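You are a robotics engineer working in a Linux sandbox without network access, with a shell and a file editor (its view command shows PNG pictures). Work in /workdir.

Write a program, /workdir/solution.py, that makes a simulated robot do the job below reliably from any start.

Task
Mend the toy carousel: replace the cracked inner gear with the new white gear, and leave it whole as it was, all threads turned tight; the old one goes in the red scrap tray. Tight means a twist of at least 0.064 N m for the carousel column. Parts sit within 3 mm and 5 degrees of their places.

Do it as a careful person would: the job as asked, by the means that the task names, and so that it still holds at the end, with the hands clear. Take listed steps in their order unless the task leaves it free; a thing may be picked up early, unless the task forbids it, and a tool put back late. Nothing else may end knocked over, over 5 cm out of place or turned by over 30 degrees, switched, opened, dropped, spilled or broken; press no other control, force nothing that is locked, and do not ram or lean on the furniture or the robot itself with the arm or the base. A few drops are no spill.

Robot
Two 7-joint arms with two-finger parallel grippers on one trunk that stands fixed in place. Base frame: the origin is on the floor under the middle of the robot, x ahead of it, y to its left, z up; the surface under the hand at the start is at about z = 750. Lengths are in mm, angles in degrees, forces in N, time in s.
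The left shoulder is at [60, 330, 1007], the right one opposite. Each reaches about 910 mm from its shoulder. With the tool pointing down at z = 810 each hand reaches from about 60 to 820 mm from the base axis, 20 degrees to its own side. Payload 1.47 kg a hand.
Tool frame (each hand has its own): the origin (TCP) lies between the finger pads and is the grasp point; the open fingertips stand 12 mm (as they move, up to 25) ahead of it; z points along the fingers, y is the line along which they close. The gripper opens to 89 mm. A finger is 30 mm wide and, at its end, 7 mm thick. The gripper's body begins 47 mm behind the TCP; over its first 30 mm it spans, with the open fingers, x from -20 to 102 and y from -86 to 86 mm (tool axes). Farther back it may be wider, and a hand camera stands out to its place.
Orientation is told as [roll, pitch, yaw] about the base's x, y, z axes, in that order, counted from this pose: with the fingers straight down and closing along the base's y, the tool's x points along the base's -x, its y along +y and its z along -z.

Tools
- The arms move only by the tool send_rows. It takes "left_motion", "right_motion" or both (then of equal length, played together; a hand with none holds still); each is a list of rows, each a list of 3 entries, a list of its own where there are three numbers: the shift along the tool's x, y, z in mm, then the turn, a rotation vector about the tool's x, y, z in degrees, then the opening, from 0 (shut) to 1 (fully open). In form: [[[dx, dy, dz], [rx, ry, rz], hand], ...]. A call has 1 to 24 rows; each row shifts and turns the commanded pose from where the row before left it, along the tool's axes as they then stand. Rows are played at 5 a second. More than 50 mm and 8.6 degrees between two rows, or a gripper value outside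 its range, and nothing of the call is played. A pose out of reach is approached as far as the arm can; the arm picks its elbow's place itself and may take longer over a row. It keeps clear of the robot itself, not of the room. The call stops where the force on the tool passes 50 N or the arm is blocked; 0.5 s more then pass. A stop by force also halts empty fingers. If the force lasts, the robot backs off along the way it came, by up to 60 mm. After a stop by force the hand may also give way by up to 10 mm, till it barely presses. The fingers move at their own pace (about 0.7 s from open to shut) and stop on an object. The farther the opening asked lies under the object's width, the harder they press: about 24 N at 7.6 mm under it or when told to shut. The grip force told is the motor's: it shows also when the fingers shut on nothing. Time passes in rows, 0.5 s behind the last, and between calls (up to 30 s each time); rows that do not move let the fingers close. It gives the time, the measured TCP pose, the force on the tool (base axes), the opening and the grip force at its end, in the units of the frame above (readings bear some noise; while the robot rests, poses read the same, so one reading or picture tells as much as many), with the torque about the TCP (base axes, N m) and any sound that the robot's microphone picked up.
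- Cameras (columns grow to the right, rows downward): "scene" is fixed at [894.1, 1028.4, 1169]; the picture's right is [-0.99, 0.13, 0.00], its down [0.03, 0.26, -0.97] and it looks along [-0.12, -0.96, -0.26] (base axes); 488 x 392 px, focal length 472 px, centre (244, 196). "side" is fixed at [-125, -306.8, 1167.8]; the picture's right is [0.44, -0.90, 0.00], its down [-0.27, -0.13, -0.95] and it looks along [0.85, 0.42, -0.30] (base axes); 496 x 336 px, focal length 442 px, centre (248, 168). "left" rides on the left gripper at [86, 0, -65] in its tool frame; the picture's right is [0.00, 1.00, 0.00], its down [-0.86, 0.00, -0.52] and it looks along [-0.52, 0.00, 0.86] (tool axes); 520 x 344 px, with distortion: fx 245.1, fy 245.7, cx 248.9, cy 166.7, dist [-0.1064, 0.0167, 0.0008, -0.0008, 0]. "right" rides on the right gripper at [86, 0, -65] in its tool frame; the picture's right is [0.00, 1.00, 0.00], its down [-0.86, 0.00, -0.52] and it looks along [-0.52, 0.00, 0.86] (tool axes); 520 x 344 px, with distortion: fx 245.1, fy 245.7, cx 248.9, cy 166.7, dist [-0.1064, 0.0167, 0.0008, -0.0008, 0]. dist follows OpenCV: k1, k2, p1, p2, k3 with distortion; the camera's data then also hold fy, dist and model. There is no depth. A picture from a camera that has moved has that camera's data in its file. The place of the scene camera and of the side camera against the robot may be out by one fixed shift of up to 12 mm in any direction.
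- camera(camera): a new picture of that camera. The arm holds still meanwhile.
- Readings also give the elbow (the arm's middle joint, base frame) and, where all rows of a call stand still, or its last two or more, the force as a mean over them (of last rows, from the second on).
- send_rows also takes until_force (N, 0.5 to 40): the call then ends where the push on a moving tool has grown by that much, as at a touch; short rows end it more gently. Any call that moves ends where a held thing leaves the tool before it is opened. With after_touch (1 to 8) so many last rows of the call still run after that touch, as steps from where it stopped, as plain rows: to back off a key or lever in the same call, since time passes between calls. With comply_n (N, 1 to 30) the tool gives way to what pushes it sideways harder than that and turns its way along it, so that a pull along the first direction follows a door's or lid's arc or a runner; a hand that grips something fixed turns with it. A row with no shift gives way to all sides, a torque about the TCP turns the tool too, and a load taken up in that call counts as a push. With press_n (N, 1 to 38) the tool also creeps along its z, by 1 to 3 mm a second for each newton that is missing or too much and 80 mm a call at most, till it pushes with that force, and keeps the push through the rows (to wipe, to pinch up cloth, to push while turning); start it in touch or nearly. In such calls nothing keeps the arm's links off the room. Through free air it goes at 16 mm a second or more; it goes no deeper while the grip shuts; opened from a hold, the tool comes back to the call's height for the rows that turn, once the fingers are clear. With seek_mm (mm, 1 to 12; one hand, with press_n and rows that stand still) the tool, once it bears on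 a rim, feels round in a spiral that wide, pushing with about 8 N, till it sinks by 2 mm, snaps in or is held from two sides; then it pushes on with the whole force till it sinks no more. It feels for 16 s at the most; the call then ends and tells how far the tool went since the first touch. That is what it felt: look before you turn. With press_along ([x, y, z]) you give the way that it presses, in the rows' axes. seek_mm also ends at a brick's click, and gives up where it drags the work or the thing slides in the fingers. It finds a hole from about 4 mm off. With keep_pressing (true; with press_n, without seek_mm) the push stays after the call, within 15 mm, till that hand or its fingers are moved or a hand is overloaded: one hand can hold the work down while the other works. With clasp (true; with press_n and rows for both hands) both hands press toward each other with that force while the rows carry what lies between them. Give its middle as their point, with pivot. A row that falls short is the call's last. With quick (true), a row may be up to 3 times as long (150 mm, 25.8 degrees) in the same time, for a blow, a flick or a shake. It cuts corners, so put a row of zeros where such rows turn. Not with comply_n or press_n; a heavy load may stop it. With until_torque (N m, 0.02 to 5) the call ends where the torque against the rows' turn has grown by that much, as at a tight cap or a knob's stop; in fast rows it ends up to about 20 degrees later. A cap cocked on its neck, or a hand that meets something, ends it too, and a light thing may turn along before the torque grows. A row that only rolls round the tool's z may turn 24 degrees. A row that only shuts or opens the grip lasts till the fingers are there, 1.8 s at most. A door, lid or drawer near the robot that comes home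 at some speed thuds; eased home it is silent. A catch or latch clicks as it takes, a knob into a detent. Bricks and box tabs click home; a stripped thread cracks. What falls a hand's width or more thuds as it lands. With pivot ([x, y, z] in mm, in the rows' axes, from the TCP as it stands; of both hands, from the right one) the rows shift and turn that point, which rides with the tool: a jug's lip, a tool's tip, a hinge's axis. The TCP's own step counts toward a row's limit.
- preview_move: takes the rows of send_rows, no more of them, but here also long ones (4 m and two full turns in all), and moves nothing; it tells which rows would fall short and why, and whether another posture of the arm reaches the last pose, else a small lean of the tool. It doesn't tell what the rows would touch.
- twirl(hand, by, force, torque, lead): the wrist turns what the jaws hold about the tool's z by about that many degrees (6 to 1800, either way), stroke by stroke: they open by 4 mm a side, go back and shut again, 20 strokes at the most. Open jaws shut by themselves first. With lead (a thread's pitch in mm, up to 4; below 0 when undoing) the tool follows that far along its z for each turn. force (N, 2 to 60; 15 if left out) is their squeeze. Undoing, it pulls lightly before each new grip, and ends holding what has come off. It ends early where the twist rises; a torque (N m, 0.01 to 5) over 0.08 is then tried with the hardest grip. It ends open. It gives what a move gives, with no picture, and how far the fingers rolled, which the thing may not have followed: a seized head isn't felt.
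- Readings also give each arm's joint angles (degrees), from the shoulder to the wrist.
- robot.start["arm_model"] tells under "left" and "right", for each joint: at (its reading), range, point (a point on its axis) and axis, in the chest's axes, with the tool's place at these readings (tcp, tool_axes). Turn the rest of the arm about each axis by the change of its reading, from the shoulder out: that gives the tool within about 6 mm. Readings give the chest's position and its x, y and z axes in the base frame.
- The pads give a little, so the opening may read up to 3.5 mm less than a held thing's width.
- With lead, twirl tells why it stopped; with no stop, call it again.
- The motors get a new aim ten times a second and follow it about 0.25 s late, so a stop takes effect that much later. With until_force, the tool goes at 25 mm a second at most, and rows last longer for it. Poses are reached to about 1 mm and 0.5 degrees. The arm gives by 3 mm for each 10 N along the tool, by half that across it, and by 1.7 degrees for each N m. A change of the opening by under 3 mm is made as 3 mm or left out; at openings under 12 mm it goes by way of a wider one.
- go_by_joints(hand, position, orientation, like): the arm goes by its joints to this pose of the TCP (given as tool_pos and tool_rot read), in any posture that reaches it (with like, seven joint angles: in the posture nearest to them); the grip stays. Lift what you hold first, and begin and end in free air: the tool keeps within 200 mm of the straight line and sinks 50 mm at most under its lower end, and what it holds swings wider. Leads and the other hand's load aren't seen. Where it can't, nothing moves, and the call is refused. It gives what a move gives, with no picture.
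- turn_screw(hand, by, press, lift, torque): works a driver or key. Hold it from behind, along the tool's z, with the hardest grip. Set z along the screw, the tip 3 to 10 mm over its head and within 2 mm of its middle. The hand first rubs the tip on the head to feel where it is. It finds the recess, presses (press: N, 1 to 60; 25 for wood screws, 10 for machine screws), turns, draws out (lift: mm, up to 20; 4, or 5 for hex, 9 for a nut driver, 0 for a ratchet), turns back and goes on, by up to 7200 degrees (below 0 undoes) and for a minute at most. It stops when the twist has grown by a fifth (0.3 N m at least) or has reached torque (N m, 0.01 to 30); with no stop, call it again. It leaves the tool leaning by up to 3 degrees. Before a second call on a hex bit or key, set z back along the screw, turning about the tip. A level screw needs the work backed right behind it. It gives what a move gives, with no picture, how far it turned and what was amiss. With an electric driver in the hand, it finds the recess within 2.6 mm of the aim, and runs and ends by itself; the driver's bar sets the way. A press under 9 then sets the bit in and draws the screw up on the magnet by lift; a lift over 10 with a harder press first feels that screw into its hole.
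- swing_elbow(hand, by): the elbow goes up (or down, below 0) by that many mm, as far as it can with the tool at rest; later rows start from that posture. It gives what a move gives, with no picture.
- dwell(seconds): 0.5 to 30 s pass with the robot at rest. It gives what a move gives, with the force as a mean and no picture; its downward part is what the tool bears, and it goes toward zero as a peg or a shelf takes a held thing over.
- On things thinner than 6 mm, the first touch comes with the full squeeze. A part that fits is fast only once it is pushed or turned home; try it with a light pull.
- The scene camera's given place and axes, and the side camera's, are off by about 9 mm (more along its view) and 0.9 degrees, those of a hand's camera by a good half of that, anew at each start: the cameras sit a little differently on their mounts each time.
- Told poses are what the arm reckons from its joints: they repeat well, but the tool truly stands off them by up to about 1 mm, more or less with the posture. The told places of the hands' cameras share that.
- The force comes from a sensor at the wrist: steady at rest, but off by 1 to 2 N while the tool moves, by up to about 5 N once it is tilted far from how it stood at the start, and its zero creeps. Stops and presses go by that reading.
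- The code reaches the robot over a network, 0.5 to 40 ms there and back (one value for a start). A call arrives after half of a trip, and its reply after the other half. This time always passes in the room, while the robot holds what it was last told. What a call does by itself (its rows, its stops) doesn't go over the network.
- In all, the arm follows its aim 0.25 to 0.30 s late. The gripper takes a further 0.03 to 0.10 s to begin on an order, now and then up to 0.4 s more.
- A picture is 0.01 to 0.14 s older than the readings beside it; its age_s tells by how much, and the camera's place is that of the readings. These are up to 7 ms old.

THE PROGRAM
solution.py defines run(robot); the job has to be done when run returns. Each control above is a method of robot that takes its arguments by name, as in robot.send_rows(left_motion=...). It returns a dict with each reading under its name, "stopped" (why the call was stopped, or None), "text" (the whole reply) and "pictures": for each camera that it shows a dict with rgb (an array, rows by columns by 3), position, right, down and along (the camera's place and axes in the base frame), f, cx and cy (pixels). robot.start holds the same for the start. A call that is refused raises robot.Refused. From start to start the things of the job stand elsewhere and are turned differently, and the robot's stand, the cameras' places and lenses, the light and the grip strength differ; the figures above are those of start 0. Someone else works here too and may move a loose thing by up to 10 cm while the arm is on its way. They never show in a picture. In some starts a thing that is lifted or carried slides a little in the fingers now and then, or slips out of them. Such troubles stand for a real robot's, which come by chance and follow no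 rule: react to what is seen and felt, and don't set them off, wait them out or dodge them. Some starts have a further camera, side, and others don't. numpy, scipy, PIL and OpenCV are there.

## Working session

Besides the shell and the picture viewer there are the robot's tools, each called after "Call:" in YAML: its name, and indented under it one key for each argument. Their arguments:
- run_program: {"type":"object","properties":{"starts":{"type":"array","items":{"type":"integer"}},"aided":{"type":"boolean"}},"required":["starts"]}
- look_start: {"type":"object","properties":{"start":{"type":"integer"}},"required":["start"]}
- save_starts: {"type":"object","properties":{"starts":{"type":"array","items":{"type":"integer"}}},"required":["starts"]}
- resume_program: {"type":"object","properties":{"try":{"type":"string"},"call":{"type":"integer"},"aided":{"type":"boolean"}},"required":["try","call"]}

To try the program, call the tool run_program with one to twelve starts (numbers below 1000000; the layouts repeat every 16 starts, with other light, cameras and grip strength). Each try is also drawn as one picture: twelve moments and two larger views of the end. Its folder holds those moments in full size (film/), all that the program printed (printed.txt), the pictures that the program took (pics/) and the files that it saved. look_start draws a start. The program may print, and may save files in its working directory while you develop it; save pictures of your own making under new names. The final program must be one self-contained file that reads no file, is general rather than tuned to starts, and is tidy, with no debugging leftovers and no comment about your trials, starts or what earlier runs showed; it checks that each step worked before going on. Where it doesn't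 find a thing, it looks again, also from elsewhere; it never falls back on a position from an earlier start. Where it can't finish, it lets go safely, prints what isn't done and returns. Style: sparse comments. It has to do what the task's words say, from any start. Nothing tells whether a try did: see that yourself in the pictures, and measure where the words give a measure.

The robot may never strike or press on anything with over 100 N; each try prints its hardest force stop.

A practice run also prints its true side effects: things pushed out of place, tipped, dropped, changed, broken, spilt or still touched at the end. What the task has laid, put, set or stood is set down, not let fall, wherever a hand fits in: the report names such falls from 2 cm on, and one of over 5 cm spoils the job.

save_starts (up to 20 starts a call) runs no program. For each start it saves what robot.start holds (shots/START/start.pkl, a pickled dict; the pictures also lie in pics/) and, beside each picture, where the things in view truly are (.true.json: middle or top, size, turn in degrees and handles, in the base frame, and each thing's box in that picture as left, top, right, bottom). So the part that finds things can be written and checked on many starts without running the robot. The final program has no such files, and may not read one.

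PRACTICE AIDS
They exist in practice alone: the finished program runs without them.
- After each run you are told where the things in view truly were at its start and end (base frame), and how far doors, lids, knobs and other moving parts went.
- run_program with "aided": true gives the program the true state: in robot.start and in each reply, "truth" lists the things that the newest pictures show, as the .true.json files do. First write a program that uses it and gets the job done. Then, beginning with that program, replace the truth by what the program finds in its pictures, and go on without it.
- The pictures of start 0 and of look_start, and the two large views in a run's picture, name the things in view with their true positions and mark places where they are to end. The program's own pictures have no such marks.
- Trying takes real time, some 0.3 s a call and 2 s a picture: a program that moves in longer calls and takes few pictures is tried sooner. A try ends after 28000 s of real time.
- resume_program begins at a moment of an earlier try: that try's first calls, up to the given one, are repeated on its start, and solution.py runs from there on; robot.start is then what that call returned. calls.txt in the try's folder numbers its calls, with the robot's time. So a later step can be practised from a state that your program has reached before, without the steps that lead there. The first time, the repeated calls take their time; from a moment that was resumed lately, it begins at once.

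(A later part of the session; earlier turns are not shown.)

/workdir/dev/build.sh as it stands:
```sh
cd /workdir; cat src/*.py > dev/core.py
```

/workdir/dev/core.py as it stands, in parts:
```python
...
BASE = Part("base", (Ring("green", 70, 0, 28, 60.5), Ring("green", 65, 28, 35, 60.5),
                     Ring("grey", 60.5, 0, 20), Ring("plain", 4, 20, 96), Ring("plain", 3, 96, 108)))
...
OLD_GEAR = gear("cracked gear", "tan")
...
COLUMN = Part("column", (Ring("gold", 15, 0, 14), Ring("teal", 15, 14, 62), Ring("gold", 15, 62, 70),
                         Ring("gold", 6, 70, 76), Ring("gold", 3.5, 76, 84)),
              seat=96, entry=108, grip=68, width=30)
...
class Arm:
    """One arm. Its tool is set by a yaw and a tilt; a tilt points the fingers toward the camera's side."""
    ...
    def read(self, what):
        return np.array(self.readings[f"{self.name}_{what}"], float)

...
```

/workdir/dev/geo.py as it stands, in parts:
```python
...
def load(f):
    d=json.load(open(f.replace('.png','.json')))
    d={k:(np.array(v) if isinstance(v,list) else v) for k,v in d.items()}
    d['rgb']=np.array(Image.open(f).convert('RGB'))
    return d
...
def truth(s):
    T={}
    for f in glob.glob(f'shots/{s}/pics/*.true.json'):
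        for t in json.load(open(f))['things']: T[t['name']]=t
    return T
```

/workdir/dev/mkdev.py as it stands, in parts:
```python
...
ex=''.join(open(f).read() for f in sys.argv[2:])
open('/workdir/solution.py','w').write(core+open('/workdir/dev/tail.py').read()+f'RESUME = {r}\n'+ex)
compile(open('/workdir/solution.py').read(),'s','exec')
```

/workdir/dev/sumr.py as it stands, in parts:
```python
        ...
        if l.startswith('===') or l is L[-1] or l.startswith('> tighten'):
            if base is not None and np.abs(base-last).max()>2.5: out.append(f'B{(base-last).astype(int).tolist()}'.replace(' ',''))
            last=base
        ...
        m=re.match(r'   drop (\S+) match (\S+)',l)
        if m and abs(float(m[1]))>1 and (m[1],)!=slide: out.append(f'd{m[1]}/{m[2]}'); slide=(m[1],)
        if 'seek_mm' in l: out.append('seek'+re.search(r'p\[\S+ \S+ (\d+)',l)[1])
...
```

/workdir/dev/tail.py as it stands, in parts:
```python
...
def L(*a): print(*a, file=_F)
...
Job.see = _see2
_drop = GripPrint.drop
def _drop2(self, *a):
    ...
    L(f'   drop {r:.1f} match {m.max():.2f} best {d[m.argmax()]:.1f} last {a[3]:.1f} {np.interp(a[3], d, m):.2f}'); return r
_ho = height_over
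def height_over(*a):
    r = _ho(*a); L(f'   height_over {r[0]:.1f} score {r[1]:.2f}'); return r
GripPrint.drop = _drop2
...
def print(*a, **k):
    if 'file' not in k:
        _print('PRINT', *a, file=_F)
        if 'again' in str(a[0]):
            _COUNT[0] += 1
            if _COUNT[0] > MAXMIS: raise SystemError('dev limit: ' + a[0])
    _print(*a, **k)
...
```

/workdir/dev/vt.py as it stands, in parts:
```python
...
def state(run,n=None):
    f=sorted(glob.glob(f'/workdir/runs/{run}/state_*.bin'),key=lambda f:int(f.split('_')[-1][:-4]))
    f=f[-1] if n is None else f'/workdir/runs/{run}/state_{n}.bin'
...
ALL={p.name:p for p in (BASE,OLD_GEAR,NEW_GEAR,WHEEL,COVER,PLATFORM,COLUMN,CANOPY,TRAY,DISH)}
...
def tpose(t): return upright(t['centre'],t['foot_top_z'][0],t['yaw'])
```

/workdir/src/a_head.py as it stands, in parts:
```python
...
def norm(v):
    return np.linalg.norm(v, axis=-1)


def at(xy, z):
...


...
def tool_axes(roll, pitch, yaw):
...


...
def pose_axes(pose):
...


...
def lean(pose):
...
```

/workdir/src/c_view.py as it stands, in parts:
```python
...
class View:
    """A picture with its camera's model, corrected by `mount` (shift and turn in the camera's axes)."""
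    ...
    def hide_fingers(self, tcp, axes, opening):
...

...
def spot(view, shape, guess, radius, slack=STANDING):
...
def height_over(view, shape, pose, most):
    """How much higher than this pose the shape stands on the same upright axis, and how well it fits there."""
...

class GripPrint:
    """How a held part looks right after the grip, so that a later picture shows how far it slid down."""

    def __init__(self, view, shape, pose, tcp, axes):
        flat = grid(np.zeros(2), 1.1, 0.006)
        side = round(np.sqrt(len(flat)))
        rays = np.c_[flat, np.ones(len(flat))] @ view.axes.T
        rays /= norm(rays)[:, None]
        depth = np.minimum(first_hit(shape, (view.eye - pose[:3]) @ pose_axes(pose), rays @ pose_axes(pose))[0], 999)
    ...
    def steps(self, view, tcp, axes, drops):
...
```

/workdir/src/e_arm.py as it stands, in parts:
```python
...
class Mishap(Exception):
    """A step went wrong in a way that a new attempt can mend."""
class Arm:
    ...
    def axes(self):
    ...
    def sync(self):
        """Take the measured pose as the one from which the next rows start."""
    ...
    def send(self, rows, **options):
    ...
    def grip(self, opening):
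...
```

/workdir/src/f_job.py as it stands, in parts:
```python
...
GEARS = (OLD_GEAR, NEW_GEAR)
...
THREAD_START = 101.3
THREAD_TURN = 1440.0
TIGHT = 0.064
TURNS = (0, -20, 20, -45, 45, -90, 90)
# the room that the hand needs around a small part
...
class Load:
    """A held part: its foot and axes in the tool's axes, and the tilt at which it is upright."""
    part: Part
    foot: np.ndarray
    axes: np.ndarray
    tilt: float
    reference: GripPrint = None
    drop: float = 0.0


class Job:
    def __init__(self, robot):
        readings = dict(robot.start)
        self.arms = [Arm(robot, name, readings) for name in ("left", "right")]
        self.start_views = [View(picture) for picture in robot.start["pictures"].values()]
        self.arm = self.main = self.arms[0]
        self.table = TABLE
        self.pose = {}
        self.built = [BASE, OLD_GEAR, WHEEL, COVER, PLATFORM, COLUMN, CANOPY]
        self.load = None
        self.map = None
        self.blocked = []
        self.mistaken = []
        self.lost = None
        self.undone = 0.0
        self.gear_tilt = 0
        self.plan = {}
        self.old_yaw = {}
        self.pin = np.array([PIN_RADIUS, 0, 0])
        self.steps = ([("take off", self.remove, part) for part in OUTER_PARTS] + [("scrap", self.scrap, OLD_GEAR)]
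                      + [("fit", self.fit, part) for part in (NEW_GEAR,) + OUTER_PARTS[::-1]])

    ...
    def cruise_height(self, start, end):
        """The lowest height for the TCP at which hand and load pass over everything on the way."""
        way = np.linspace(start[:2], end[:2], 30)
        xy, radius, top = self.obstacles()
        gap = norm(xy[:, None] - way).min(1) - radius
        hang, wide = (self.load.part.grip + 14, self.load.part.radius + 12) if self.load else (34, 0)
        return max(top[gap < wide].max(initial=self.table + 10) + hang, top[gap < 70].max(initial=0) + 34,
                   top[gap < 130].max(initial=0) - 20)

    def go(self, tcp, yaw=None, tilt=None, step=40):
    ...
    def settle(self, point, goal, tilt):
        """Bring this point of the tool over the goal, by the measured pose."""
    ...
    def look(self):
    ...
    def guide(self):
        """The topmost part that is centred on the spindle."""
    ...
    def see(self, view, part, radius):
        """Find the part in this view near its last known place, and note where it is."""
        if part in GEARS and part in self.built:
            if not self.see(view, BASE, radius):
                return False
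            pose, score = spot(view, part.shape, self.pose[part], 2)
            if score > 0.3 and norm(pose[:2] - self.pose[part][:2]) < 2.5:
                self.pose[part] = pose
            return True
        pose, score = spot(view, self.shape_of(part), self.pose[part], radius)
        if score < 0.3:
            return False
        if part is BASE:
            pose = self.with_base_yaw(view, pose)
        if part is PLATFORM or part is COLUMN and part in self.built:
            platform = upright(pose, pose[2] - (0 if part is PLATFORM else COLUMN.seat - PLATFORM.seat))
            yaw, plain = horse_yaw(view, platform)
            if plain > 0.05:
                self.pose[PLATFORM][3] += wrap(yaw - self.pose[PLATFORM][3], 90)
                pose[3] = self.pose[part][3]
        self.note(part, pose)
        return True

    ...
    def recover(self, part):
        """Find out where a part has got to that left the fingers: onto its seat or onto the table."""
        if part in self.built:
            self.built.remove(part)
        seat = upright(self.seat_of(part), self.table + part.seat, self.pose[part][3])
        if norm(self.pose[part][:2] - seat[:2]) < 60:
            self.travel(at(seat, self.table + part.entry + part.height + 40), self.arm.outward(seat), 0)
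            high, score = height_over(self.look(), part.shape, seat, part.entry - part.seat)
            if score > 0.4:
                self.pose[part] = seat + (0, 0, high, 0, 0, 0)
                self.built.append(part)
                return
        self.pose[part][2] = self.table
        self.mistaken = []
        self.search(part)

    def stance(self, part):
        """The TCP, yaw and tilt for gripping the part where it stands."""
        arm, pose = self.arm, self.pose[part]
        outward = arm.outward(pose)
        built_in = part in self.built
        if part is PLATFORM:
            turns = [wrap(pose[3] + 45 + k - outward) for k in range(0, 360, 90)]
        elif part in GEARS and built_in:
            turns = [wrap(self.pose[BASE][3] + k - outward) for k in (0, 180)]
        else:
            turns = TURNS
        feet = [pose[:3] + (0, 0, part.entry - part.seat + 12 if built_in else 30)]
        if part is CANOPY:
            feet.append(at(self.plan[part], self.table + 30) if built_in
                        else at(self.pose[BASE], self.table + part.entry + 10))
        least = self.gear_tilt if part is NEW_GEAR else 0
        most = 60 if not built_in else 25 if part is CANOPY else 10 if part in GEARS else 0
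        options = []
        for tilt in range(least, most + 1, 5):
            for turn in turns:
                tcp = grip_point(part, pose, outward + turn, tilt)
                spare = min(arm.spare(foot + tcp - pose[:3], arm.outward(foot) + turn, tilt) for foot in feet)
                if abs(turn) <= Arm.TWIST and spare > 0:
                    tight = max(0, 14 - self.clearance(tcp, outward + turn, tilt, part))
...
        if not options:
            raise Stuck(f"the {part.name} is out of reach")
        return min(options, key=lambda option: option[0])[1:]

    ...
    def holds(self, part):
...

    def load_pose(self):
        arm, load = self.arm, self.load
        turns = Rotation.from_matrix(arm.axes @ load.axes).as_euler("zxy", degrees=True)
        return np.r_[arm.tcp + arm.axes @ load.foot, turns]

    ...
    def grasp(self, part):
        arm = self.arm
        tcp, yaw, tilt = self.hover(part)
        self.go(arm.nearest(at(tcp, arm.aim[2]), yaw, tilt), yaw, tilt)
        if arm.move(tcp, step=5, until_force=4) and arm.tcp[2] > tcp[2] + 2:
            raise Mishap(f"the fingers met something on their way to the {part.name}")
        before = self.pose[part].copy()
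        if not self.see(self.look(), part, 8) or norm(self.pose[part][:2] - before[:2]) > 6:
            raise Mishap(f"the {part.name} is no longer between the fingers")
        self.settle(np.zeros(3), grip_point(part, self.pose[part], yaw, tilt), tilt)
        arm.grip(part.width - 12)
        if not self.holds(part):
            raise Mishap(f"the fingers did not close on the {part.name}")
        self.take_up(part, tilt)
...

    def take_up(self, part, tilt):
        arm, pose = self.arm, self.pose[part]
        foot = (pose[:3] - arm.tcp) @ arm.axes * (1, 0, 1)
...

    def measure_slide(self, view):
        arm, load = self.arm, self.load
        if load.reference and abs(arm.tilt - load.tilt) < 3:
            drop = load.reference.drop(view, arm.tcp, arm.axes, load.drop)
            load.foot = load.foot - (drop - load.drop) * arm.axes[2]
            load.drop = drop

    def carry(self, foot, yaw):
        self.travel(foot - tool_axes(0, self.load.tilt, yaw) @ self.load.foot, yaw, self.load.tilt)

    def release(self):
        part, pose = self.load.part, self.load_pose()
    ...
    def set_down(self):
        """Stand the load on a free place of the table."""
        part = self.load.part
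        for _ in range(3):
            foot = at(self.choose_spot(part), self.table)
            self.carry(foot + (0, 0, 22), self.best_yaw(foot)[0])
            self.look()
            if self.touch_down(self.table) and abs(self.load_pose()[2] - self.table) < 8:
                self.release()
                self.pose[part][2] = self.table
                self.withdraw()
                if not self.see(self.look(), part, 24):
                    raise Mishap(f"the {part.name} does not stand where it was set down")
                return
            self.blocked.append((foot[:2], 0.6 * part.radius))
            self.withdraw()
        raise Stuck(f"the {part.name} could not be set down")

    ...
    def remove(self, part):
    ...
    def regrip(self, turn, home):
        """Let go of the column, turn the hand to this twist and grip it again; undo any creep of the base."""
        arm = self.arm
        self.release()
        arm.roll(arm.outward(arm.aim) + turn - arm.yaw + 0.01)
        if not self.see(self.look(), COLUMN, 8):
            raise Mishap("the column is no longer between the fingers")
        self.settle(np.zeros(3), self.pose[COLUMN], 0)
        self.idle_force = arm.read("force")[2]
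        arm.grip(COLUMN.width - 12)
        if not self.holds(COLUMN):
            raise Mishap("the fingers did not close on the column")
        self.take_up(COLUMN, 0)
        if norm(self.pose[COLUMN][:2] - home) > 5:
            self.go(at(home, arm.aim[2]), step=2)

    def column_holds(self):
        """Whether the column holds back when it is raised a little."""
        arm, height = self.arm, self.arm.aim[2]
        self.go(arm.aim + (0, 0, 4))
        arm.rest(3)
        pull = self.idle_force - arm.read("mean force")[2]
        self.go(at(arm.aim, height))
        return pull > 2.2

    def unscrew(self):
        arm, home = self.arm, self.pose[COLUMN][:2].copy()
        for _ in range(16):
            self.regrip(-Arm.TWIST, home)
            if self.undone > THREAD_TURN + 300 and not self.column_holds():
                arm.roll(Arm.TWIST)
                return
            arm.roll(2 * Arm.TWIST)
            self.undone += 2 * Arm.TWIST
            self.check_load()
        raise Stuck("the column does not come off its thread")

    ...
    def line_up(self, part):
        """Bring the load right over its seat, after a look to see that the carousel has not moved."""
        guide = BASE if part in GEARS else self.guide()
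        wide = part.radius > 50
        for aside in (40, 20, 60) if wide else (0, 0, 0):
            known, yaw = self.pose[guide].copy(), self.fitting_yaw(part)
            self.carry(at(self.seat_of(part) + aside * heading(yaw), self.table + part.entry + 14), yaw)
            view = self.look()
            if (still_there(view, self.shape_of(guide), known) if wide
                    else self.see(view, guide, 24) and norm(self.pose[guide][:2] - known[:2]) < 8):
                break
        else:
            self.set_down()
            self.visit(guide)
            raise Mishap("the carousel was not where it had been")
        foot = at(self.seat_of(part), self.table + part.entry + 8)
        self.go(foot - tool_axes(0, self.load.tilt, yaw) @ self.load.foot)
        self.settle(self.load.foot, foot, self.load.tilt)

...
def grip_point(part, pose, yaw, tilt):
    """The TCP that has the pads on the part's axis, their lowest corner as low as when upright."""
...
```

```bash
cd /workdir; awk '/=== remove platform/{f=1} f' runs/020_start32/log.txt | cut -c1-170 | head -34; echo; awk '/> line_up white/{f=1} f' runs/020_start35/log.txt | cut -c1-190 | head -40
```

```text
=== remove platform at call 166
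> grasp platform
> hover platform
#167 t199 l2  p[587.6 -127.7 920.9] r[0.1 0.1 94.2] F[0.7 0.2 -0.4] T[-0.030 0.100 0.000] w51.5 f0.0  
#168 t200 l4  p[587.5 -128.0 920.0] r[0.1 0.1 -179.8] F[0.5 0.2 -0.5] T[-0.040 0.090 0.000] w51.5 f0.0  
#169 t201 l3  p[592.1 6.6 921.0] r[-0.1 0.1 -170.3] F[0.5 0.4 -0.4] T[-0.070 0.070 -0.010] w51.5 f0.0  
#170 t202 l1  p[591.3 6.2 905.0] r[-0.1 0.1 -170.4] F[0.6 0.1 -0.3] T[-0.030 0.090 0.000] w51.5 f0.1  
#171 t203 l1  p[591.3 6.3 905.0] r[-0.1 0.1 -170.4] F[0.6 0.4 -0.3] T[-0.080 0.090 -0.010] w51.5 f0.0  
#172 pic left
     spot yellow r24 [591.1 5.7 823.8 54.9 0.0 0.0] score 0.60 0.0s
   see platform True [591.1 5.7 823.8 58.7] moved 0.6 ERR [0.1 -0.3] true [591.0, 6.0, 855.0] yaw -122.0 tilt 0
#173 t204 l1  p[591.2 6.6 919.5] r[-0.1 0.1 -169.8] F[0.7 0.3 -0.6] T[-0.050 0.110 0.000] w51.5 f0.0  
#174 t205 l4  p[591.8 6.2 920.9] r[-0.1 -0.1 103.8] F[0.4 0.4 -0.4] T[-0.070 0.070 0.010] w51.5 f0.0  
#175 t206 l1  p[590.8 5.1 921.0] r[-0.1 -0.1 103.8] F[0.6 0.2 -0.8] T[-0.030 0.100 0.000] w51.5 f0.0  
#176 t206 l1  p[591.0 5.7 905.5] r[-0.1 -0.1 103.9] F[0.4 0.2 -0.4] T[-0.050 0.070 0.010] w51.5 f0.1  
#177 t207 l1  p[590.8 5.6 905.1] r[-0.1 -0.1 103.8] F[0.6 0.1 -0.5] T[-0.020 0.090 0.000] w51.5 f0.1  
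#178 pic left
     spot yellow r24 [591.4 6.0 823.6 58.7 0.0 0.0] score 0.85 0.1s
   see platform True [591.4 6.0 823.6 57.4] moved 0.4 ERR [0.4 -0.0] true [591.0, 6.0, 855.0] yaw -122.0 tilt 0
#179 t209 l1  p[591.1 5.2 920.7] r[-0.1 -0.1 103.8] F[0.6 0.3 -0.6] T[-0.060 0.100 0.010] w51.5 f0.2  
#180 t211 l5  p[591.3 5.3 920.8] r[0.1 -0.2 -167.9] F[0.4 0.1 -0.4] T[-0.030 0.070 0.020] w51.5 f0.1  
#181 t212 l1  p[591.3 6.4 920.8] r[0.1 -0.2 -167.9] F[0.7 0.2 -0.4] T[-0.040 0.120 0.010] w51.5 f0.0  
#182 t213 l1  p[591.5 6.3 905.1] r[0.1 -0.2 -167.9] F[0.3 0.2 -0.4] T[-0.050 0.070 -0.010] w51.5 f0.1  
#183 t214 l1  p[591.4 6.4 904.7] r[0.1 -0.2 -167.9] F[0.5 0.1 -0.3] T[-0.040 0.070 0.000] w51.5 f0.1  
#184 pic left
     spot yellow r24 [590.9 5.8 823.6 57.4 0.0 0.0] score 0.59 0.0s
   see platform True [590.9 5.8 823.6 58.8] moved 0.5 ERR [-0.1 -0.2] true [591.0, 6.0, 855.0] yaw -122.0 tilt 0
#185 t214 l1  p[591.4 6.3 919.4] r[0.1 -0.1 -167.4] F[0.8 0.1 -0.6] T[-0.030 0.120 0.010] w51.5 f0.1  
#186 t216 l5  p[591.6 6.1 919.9] r[-0.1 -0.1 103.8] F[0.7 0.3 -0.2] T[-0.060 0.110 0.010] w51.5 f0.0  
#187 t217 l1  p[591.5 5.9 920.6] r[-0.1 -0.1 104.0] F[0.8 0.5 -0.5] T[-0.110 0.120 0.010] w51.5 f0.1  
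#188 t217 l1  p[590.6 6.0 905.2] r[0.0 -0.1 104.0] F[0.4 0.3 -0.3] T[-0.060 0.060 0.000] w51.5 f0.2  
#189 t218 l1  p[590.4 6.0 904.9] r[-0.1 -0.1 104.0] F[0.5 0.3 -0.4] T[-0.040 0.080 0.010] w51.5 f0.0  
#190 pic left
     spot yellow r24 [591.4 6.3 823.5 58.8 0.0 0.0] score 0.84 0.0s

> line_up white gear
#310 t353 l3  p[498.2 93.5 892.7] r[0.1 -0.2 151.4] F[0.4 0.0 0.3] T[0.010 0.070 0.000] w14.4 f20.5  
#311 t355 l8  p[633.3 78.7 892.0] r[0.0 0.0 -154.1] F[0.4 -0.3 0.3] T[0.040 0.060 -0.010] w14.1 f20.4  
#312 t357 l3  p[633.7 78.8 839.1] r[0.1 0.0 -154.2] F[0.6 0.1 0.7] T[0.000 0.100 0.000] w14.1 f19.8  
#313 t357 l1  p[633.5 78.9 838.8] r[0.0 0.0 -154.2] F[0.6 0.0 0.4] T[0.010 0.100 0.010] w14.1 f19.4  
#314 pic left
   INHAND white gear true-model(tool) [0.4 0.1 -0.2] tilt 0 model lean 0.1
   drop 0.0 match 0.18 best 6.8 last 0.0 0.16
     spot green r24 [665.4 94.2 749.2 205.8 0.0 0.0] score 0.73 0.0s
   see base True [665.4 94.2 749.2 219.3] moved 0.4 ERR [0.4 0.2] true [665.0, 94.0, 804.0] yaw -154.0 tilt 0
#315 t358 l1  p[638.0 71.6 833.8] r[0.1 0.0 -154.2] F[0.7 0.1 0.3] T[-0.010 0.100 0.010] w14.1 f20.0  
> slide_on white gear
#316 t360 l13 until_force=3 p[638.1 71.3 825.1] r[0.0 0.0 -154.2] F[0.5 0.2 0.5] T[-0.020 0.060 0.010] w14.1 f20.1 STOP TOUCH as was asked; the commanded pose now lies on the  
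#317 t361 l10 until_force=3 p[638.3 71.3 825.0] r[0.0 0.0 -154.2] F[0.5 0.2 0.2] T[0.000 0.070 0.000] w13.7 f19.9 STOP TOUCH as was asked; the commanded pose now lies on the  
#318 t378 l2 press_n=6 seek_mm=4 p[640.0 72.8 824.7] r[0.1 0.1 -152.8] F[0.2 1.1 5.8] T[0.080 0.130 -0.010] w13.3 f19.9  
#319 t379 l10 until_force=3 p[639.8 72.6 824.8] r[0.1 0.1 -153.8] F[0.7 -0.3 0.4] T[0.080 0.090 0.000] w13.3 f19.8 STOP TOUCH as was asked; the commanded pose now lies on the  
#320 t396 l2 press_n=6 seek_mm=4 p[640.4 74.0 824.4] r[-0.1 -0.2 -153.3] F[-1.0 0.6 6.9] T[0.060 0.210 0.010] w13.3 f19.8  
#321 t397 l10 until_force=3 p[640.3 73.9 824.5] r[-0.1 -0.2 -153.9] F[0.7 0.7 0.9] T[-0.040 0.100 0.000] w13.3 f20.1 STOP TOUCH as was asked; the commanded pose now lies on the  
#322 t414 l2 press_n=6 seek_mm=4 p[639.3 72.6 824.6] r[0.5 0.0 -154.5] F[1.7 -1.2 7.0] T[0.020 0.120 0.000] w13.3 f19.7  
#323 t415 l10 until_force=3 p[638.6 72.9 824.5] r[0.0 0.2 -154.3] F[1.7 -0.3 1.4] T[0.010 0.190 -0.010] w13.3 f19.6 STOP TOUCH as was asked; the commanded pose now lies on the  
#324 t432 l2 press_n=6 seek_mm=4 p[636.5 71.2 824.6] r[0.0 0.0 -155.2] F[0.6 -2.5 6.7] T[-0.010 0.100 0.010] w13.3 f19.9  
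#325 t434 l10 until_force=3 p[635.7 72.6 824.7] r[-0.2 0.3 -154.4] F[1.0 -0.3 0.8] T[-0.030 0.100 0.000] w13.3 f19.9 STOP TOUCH as was asked; the commanded pose now lies on the  
#326 t451 l2 press_n=6 seek_mm=4 p[636.0 73.8 824.7] r[-0.4 0.2 -154.4] F[-0.9 -2.0 7.4] T[-0.020 0.160 0.030] w13.3 f19.9  
PRINT the white gear did not go onto its seat; trying again
> back_off
#327 t452 l1  p[635.7 76.7 845.6] r[-0.3 0.2 -154.4] F[0.7 0.3 0.4] T[-0.040 0.110 0.010] w13.3 f19.6  
#328 t453 l1  p[635.2 77.4 870.2] r[0.1 -0.1 -154.4] F[0.3 0.2 -0.1] T[-0.030 0.070 0.010] w13.3 f19.3  
> set_down
#329 t458 l1  p[635.8 76.3 891.8] r[0.1 0.0 -154.4] F[0.7 0.5 0.0] T[-0.060 0.120 0.010] w13.3 f19.7  
#330 t460 l8  p[496.8 93.7 892.3] r[0.1 0.3 151.9] F[0.8 0.0 0.0] T[0.000 0.120 0.010] w13.3 f20.1  
#331 t462 l4  p[496.8 92.8 804.8] r[0.1 0.0 151.9] F[0.4 0.4 0.4] T[-0.060 0.080 0.000] w13.3 f19.5  
#332 t462 l1  p[496.9 93.1 805.0] r[0.1 0.0 151.9] F[0.4 0.5 0.3] T[-0.060 0.080 0.000] w13.3 f19.8  
#333 pic left
   INHAND white gear true-model(tool) [0.0 0.0 0.0] tilt 5 model lean 0.2
   drop 0.0 match 0.43 best 0.2 last 0.0 0.43
#334 t465 l10 until_force=3 p[497.1 93.3 784.3] r[0.1 0.0 152.0] F[1.1 0.3 0.3] T[-0.060 0.150 0.010] w13.3 f19.0 STOP TOUCH as was asked; the commanded pose now lies on the  
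#335 t466 l1  p[497.0 93.4 784.3] r[0.1 0.0 151.9] F[0.8 0.6 0.0] T[-0.090 0.130 0.010] w31.4 f0.0  
#336 t466 l1  p[496.8 93.9 808.9] r[0.1 0.0 151.9] F[0.5 0.3 0.2] T[-0.030 0.100 0.010] w31.4 f0.0  
#337 t467 l1  p[496.6 93.6 833.8] r[0.1 0.0 152.0] F[0.8 0.4 -0.1] T[-0.050 0.140 0.000] w31.4 f0.0  
#338 t468 l1  p[496.9 93.4 834.1] r[0.1 0.0 152.0] F[0.9 0.4 0.1] T[-0.050 0.150 0.010] w31.4 f0.0  
```

```bash
cd /workdir/dev; sh build.sh; python - <<'E'
s=open('vt.py').read()
s+='''
def readings(run):
    R={}; last={}
    for l in open(f'/workdir/runs/{run}/log.txt'):
        m=re.match(r'#(\\d+) t\\d+ \\D*?([lr])\\d* .*p\\[(.*?)\\] r\\[(.*?)\\].* w([\\d.]+) f',l)
        if m: last[m[2]]=(np.array(m[3].split(),float),tool_axes(*np.array(m[4].split(),float)),float(m[5]))
        m=re.match(r'#(\\d+) pic (\\w)',l)
        if m: R[int(m[1])]=(m[2],)+last[m[2]]
    return R
class Run:
    def __init__(s,run):
        s.run=run; s.R=readings(run); s.st=state(run)
        fs=sorted((f for f in glob.glob(f'/workdir/runs/{run}/pics/*.png') if '/000_' not in f),key=lambda f:int(f.split('/')[-1].split('_')[0]))
        s.f=dict(zip(s.R,fs[len(fs)-len(s.R):])); s.T={t[0]:(t[1],t[3]) for t in map(eval,open(f'/workdir/runs/{run}/truth.txt'))}
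    def view(s,n):
        h,tcp,A,w=s.R[n]; a=s.st[1][h=='r']; p=geo.load(s.f[n]); p['position']=tcp+A@Arm.CAMERA
        v=View(p,a['mount'],a['gains']); v.hide_fingers(tcp,A,w); return v
'''
open('vt.py','w').write(s)
E
cat > t11.py <<'E'
from vt import *
import sys
res={}
for run in sorted(glob.glob('../runs/020_*'))[int(sys.argv[1])::2]:
    r=Run(run.split('/')[-1]); last=None
    for n,(t,l) in r.T.items():
        if l and l in t:
            h,tcp,A,w=r.R[n]; p=ALL[l]; tp=tpose(t[l]); v=r.view(n)
            if l!=last:
                g,s=spot(v,p.shape,tp,3); foot=(g[:3]-tcp)@A*(1,0,1); ax=A.T@pose_axes(g); true0=(tp[:3]-tcp)@A
                gp=GripPrint(v,p.shape,g,tcp,A); z0=None
            pose=np.r_[tcp+A@foot,Rotation.from_matrix(A@ax).as_euler('zxy',degrees=True)]
            hi,s=height_over(v,p.shape,pose-(0,0,24,0,0,0),26); d=24-hi
            dr=np.arange(-5,26,.25); st=gp.steps(v,tcp,A,dr).reshape(len(dr),-1); m=st@gp.look/(norm(st)*norm(gp.look)+1e-9)
            td=-(tp[:3]-tcp-A@true0)[2]
            if lean(pose)<3: res.setdefault(l,[]).append((l!=last,td,d,s,dr[m.argmax()],m.max(),r.run[-2:],n))
        last=l
pickle.dump(res,open(f't11_{sys.argv[1]}.pk','wb'))
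E
python t11.py 0 & python t11.py 1; wait; python - <<'E'
import pickle,numpy as np
R={}
for k in '01':
    for l,x in pickle.load(open(f'/workdir/dev/t11_{k}.pk','rb')).items(): R.setdefault(l,[]).extend(x)
for l,x in R.items():
    x=[a for a in x if not a[0]]
    a=np.array([r[1:6] for r in x],float)
    em=a[:,1]-a[:,0]; ep=a[:,3]-a[:,0]
    print(l,len(a),'model err med %.1f p90 %.1f bad %d score p10 %.2f'%(np.median(abs(em)),np.percentile(abs(em),90),(abs(em)>2).sum(),np.percentile(a[:,2],10)),'| print med %.1f p90 %.1f bad %d match p10 %.2f'%(np.median(abs(ep)),np.percentile(abs(ep),90),(abs(ep)>2).sum(),np.percentile(a[:,4],10)))
    for r,e,f in zip(x,em,ep):
        if abs(e)>2 or abs(f)>2 or abs(r[1])>3: print('    ',r[6],r[7],'true %.1f model %.1f/%.2f print %.1f/%.2f'%r[1:6])
E
```

```text
canopy 19 model err med 0.4 p90 1.0 bad 0 score p10 0.86 | print med 0.3 p90 1.3 bad 0 match p10 0.93
column 19 model err med 0.4 p90 1.0 bad 1 score p10 0.58 | print med 0.7 p90 1.5 bad 0 match p10 0.65
     26 181 true -0.9 model 1.5/0.57 print 0.5/0.70
     43 185 true 5.9 model 6.9/0.65 print 6.5/0.73
     43 194 true 5.7 model 6.7/0.78 print 6.8/0.72
platform 18 model err med 0.5 p90 1.1 bad 0 score p10 0.65 | print med 0.6 p90 0.9 bad 1 match p10 0.52
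     39 262 true 3.8 model 3.9/0.82 print 3.2/0.48
     39 468 true 2.6 model 3.2/0.71 print -1.0/0.47
cover 19 model err med 0.6 p90 1.0 bad 1 score p10 0.62 | print med 0.9 p90 1.8 bad 2 match p10 0.32
     17 357 true 3.4 model 0.2/0.51 print 0.5/0.67
     47 200 true 0.5 model 0.2/0.62 print 5.8/0.29
drive wheel 18 model err med 0.6 p90 1.4 bad 1 score p10 0.64 | print med 0.6 p90 2.0 bad 2 match p10 0.43
     17 218 true -0.4 model -0.7/0.80 print -4.0/0.38
     45 224 true 1.3 model -0.9/0.80 print 0.0/0.62
     21 221 true -0.5 model -0.5/0.62 print -4.8/0.42
cracked gear 9 model err med 2.0 p90 3.8 bad 4 score p10 0.35 | print med 0.3 p90 0.4 bad 0 match p10 0.47
     17 247 true 0.3 model 8.6/0.40 print 0.0/0.82
     35 261 true 0.1 model -2.0/0.42 print -0.2/0.50
     41 265 true 0.3 model -2.2/0.36 print 0.0/0.68
     39 342 true 0.2 model 2.8/0.46 print 0.0/0.47
white gear 18 model err med 0.8 p90 4.2 bad 2 score p10 0.12 | print med 0.4 p90 1.6 bad 1 match p10 0.24
     35 314 true 0.6 model -0.7/0.23 print 20.2/0.30
     41 323 true -0.0 model 9.3/0.12 print 0.0/0.35
     34 329 true -0.2 model 13.0/0.12 print -0.2/0.24
```

```bash
cd /workdir; python - <<'E'
def sub(f,a,b,n=1):
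    s=open(f).read(); assert s.count(a)>=1,(f,a); assert n!=1 or s.count(a)==1,(f,a,s.count(a)); open(f,'w').write(s.replace(a,b))
A='src/e_arm.py'; J='src/f_job.py'; V='src/c_view.py'; T='dev/tail.py'
s=open(V).read(); s=s[:s.index('class GripPrint:')]; open(V,'w').write(s)
sub(J,'''    reference: GripPrint = None
''','')
sub(J,'''        self.load.reference = GripPrint(arm.look(), part.shape, self.load_pose(), arm.tcp, arm.axes)
''','')
s=open(J).read()
a=s.index('    def measure_slide(self, view):'); b=s.index('    def carry(self')
s=s[:a]+'''    def measure_slide(self, view):
        """Note how far the load has slid down in the fingers."""
        load, pose = self.load, self.load_pose()
        if lean(pose) < 3:
            pose[2] -= SLIDE
            high, score = height_over(view, load.part.shape, pose, SLIDE + 2)
            if score > 0.5 and abs(SLIDE - high) > 1.5:
                load.foot = load.foot - (SLIDE - high) * self.arm.axes[2]
                load.drop += SLIDE - high

'''+s[b:]
a=s.index('    def column_holds(self):'); b=s.index('    def unscrew(self):')
s=s[:a]+'''    def column_holds(self):
        """Whether the column holds back when it is raised a little."""
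        arm, height = self.arm, self.arm.tcp[2]
        for _ in range(8):
            arm.send([((0, 0, -1.5), (0, 0, 0))])
            pull = self.pull()
            if pull > 3.2 or arm.tcp[2] > height + 3:
                break
        arm.sync()
        self.go(at(arm.aim, height - 1))
        return pull > 3.2

'''+s[b:]
open(J,'w').write(s)
sub(J,'''THREAD_TURN = 1440.0
''','''THREAD_TURN = 1440.0
SLIDE = 24.0  # how far a load may slide down in the fingers and still be held
''')
sub(J,'(self.load.part.grip + 14, ','(self.load.part.grip + SLIDE, ')
sub(J,'self.carry(foot + (0, 0, 22), ','self.carry(foot + (0, 0, SLIDE + 4), ')
sub(J,'self.table + part.entry + 14), yaw)','self.table + part.entry + SLIDE), yaw)')
sub(J,'''    def load_pose(self):
''','''    def pull(self):
        """How hard the load draws the hand down."""
        return self.idle_force - self.arm.read("force")[2]

    def load_pose(self):
''')
sub(J,'''        self.settle(np.zeros(3), grip_point(part, self.pose[part], yaw, tilt), tilt)
        arm.grip(part.width - 12)
        if not self.holds(part):
            raise Mishap(f"the fingers did not close on the {part.name}")
        self.take_up(part, tilt)

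    def take_up(self, part, tilt):
        arm, pose = self.arm, self.pose[part]
''','''        self.close_on(part, yaw, tilt)

    def close_on(self, part, yaw, tilt):
        arm, pose = self.arm, self.pose[part]
        self.settle(np.zeros(3), grip_point(part, pose, yaw, tilt), tilt)
        self.idle_force = arm.read("force")[2]
        arm.grip(part.width - 12)
        if not self.holds(part):
            raise Mishap(f"the fingers did not close on the {part.name}")
''')
sub(J,'''        self.settle(np.zeros(3), self.pose[COLUMN], 0)
        self.idle_force = arm.read("force")[2]
        arm.grip(COLUMN.width - 12)
        if not self.holds(COLUMN):
            raise Mishap("the fingers did not close on the column")
        self.take_up(COLUMN, 0)
''','''        self.close_on(COLUMN, arm.yaw, 0)
''')
sub(J,'''            self.built.remove(part)
            if part is OLD_GEAR:
''','''            if self.pull() > 5:
                raise Mishap(f"the carousel comes up with the {part.name}")
            self.built.remove(part)
            if part is OLD_GEAR:
''')
sub(J,'''        self.load = None
        self.map = None
''','''        self.load = None
        self.idle_force = 0.0
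        self.map = None
''')
sub(J,'''                    options.append((100 * (tilt > least) + tilt + abs(turn) / 10 + 12 * tight, tcp, outward + turn, tilt))
''','''                    cost = 100 * (tilt > least) + tilt + abs(turn) / 10 + 12 * tight
                    options.append((cost - 3 * (abs(outward + turn - arm.yaw) < 6), tcp, outward + turn, tilt))
''')
sub(J,'''        if part is BASE:
            pose = self.with_base_yaw''','''        if part is BASE and not self.load:
            pose = self.with_base_yaw''')
sub(J,'''        guide = BASE if part in GEARS else self.guide()
        wide = part.radius > 50
        for aside in (40, 20, 60) if wide else (0, 0, 0):
''','''        guide = BASE if part in GEARS else self.guide()
        wide = part.radius > 50
        for aside in (40, 20, 60) if wide else (0,) if part in GEARS else (0, 0, 0):
''')
sub(J,'''norm(self.pose[guide][:2] - known[:2]) < 8):''','''norm(self.pose[guide][:2] - known[:2]) < 4):''')
s=open(T).read()
a=s.index('_drop = GripPrint.drop'); b=s.index('_ho = height_over')
s=s[:a]+s[b:]
s=s.replace("L(f'   height_over {r[0]:.1f} score {r[1]:.2f}')","L(f'   drop {SLIDE - r[0]:.1f} match {r[1]:.2f}' if a[3] == SLIDE + 2 else f'   height_over {r[0]:.1f} score {r[1]:.2f}')")
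open(T,'w').write(s)
sub('dev/sumr.py','abs(float(m[1]))>1 and','abs(float(m[1]))>1.5 and float(m[2])>.5 and')
sub('dev/sumr.py',"np.abs(base-last).max()>2.5","np.abs((base-last+180)%360-180).max()>2.5")
E
grep -h "height_over" runs/020*/log.txt | awk '{print $2"/"$4}' | tr '\n' ' '; grep -A12 "^> search" runs/020_start45/log.txt | cut -c1-170;  grep -B4 "^> search" runs/020_start45/log.txt | cut -c1-170
```

```text
1.3/0.50 -1.3/0.67 -0.4/0.64 -0.2/0.73 -0.2/0.48 0.1/0.94 2.2/0.38 1.2/0.61 -0.5/0.74 -0.3/0.79 0.1/0.53 -0.0/0.94 0.9/0.45 1.3/0.65 -0.4/0.65 -0.1/0.76 -0.1/0.40 0.0/0.93 2.1/0.43 0.0/0.69 -0.6/0.69 -0.5/0.65 -0.8/0.42 -0.5/0.96 0.0/0.49 -0.4/0.74 -0.3/0.68 -0.2/0.69 -0.4/0.33 -0.2/0.88 0.3/0.56 -0.1/0.65 -0.2/0.69 -0.2/0.71 -0.8/0.36 -1.7/0.60 0.2/0.64 0.0/0.62 0.4/0.33 -0.2/0.66 -0.7/0.67 -0.4/0.79 -0.5/0.56 0.1/0.92 1.0/0.41 -1.7/0.65 -0.5/0.62 -0.0/0.75 2.9/0.47 0.2/0.92 > search drive wheel
#303 t345 l8  p[545.6 476.0 1149.4] r[-0.1 0.1 106.6] F[-0.5 0.1 -0.2] T[-0.020 -0.110 -0.020] w41.8 f0.1  
#304 t347 l5  p[545.7 475.9 1149.6] r[0.1 0.3 -163.2] F[-0.6 0.0 0.0] T[-0.030 -0.110 -0.020] w41.8 f0.0  
#305 t348 l5  p[507.8 464.4 1150.1] r[-0.2 31.1 -163.4] F[-1.0 0.1 0.4] T[-0.040 -0.100 -0.040] w41.8 f0.1  
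#306 t349 l1  p[507.9 464.8 1150.0] r[-0.2 31.0 -163.3] F[-0.8 0.1 0.4] T[-0.050 -0.090 -0.040] w41.8 f0.0  
#307 pic left
     matches [487 495 751] 0.69
#308 t353 l7  p[486.6 495.9 857.2] r[0.2 0.1 -158.6] F[-0.6 0.3 -0.2] T[-0.050 -0.100 -0.020] w41.8 f0.1  
#309 t354 l1  p[486.7 495.7 857.6] r[0.2 0.2 -158.6] F[-0.4 0.3 0.1] T[-0.060 -0.070 -0.010] w41.8 f0.2  
#310 pic left
     spot blue r24 [486.6 496.6 750.7 105.4 0.0 0.0] score 0.92 0.0s
   see drive wheel True [486.6 496.6 750.7 105.4] moved 1.3 ERR [0.6 1.6] true [486.0, 495.0, 777.0] yaw -46.0 tilt 0
#311 t355 l1  p[486.7 496.5 857.6] r[0.2 0.2 -158.6] F[-0.6 0.2 0.3] T[-0.030 -0.100 -0.010] w41.8 f0.0  
#301 t343 l1  p[545.7 476.4 858.7] r[0.2 -0.1 106.9] F[-0.7 0.2 0.5] T[-0.050 -0.120 0.000] w41.8 f0.1  
#302 pic left
     spot blue r24 [530.7 466.0 750.9 105.4 0.0 0.0] score 0.05 0.1s
   see drive wheel False [546.2 475.9 751.0 105.4] moved 0.0 ERR [60.2 -19.1] true [486.0, 495.0, 777.0] yaw -46.0 tilt 0
> search drive wheel
```

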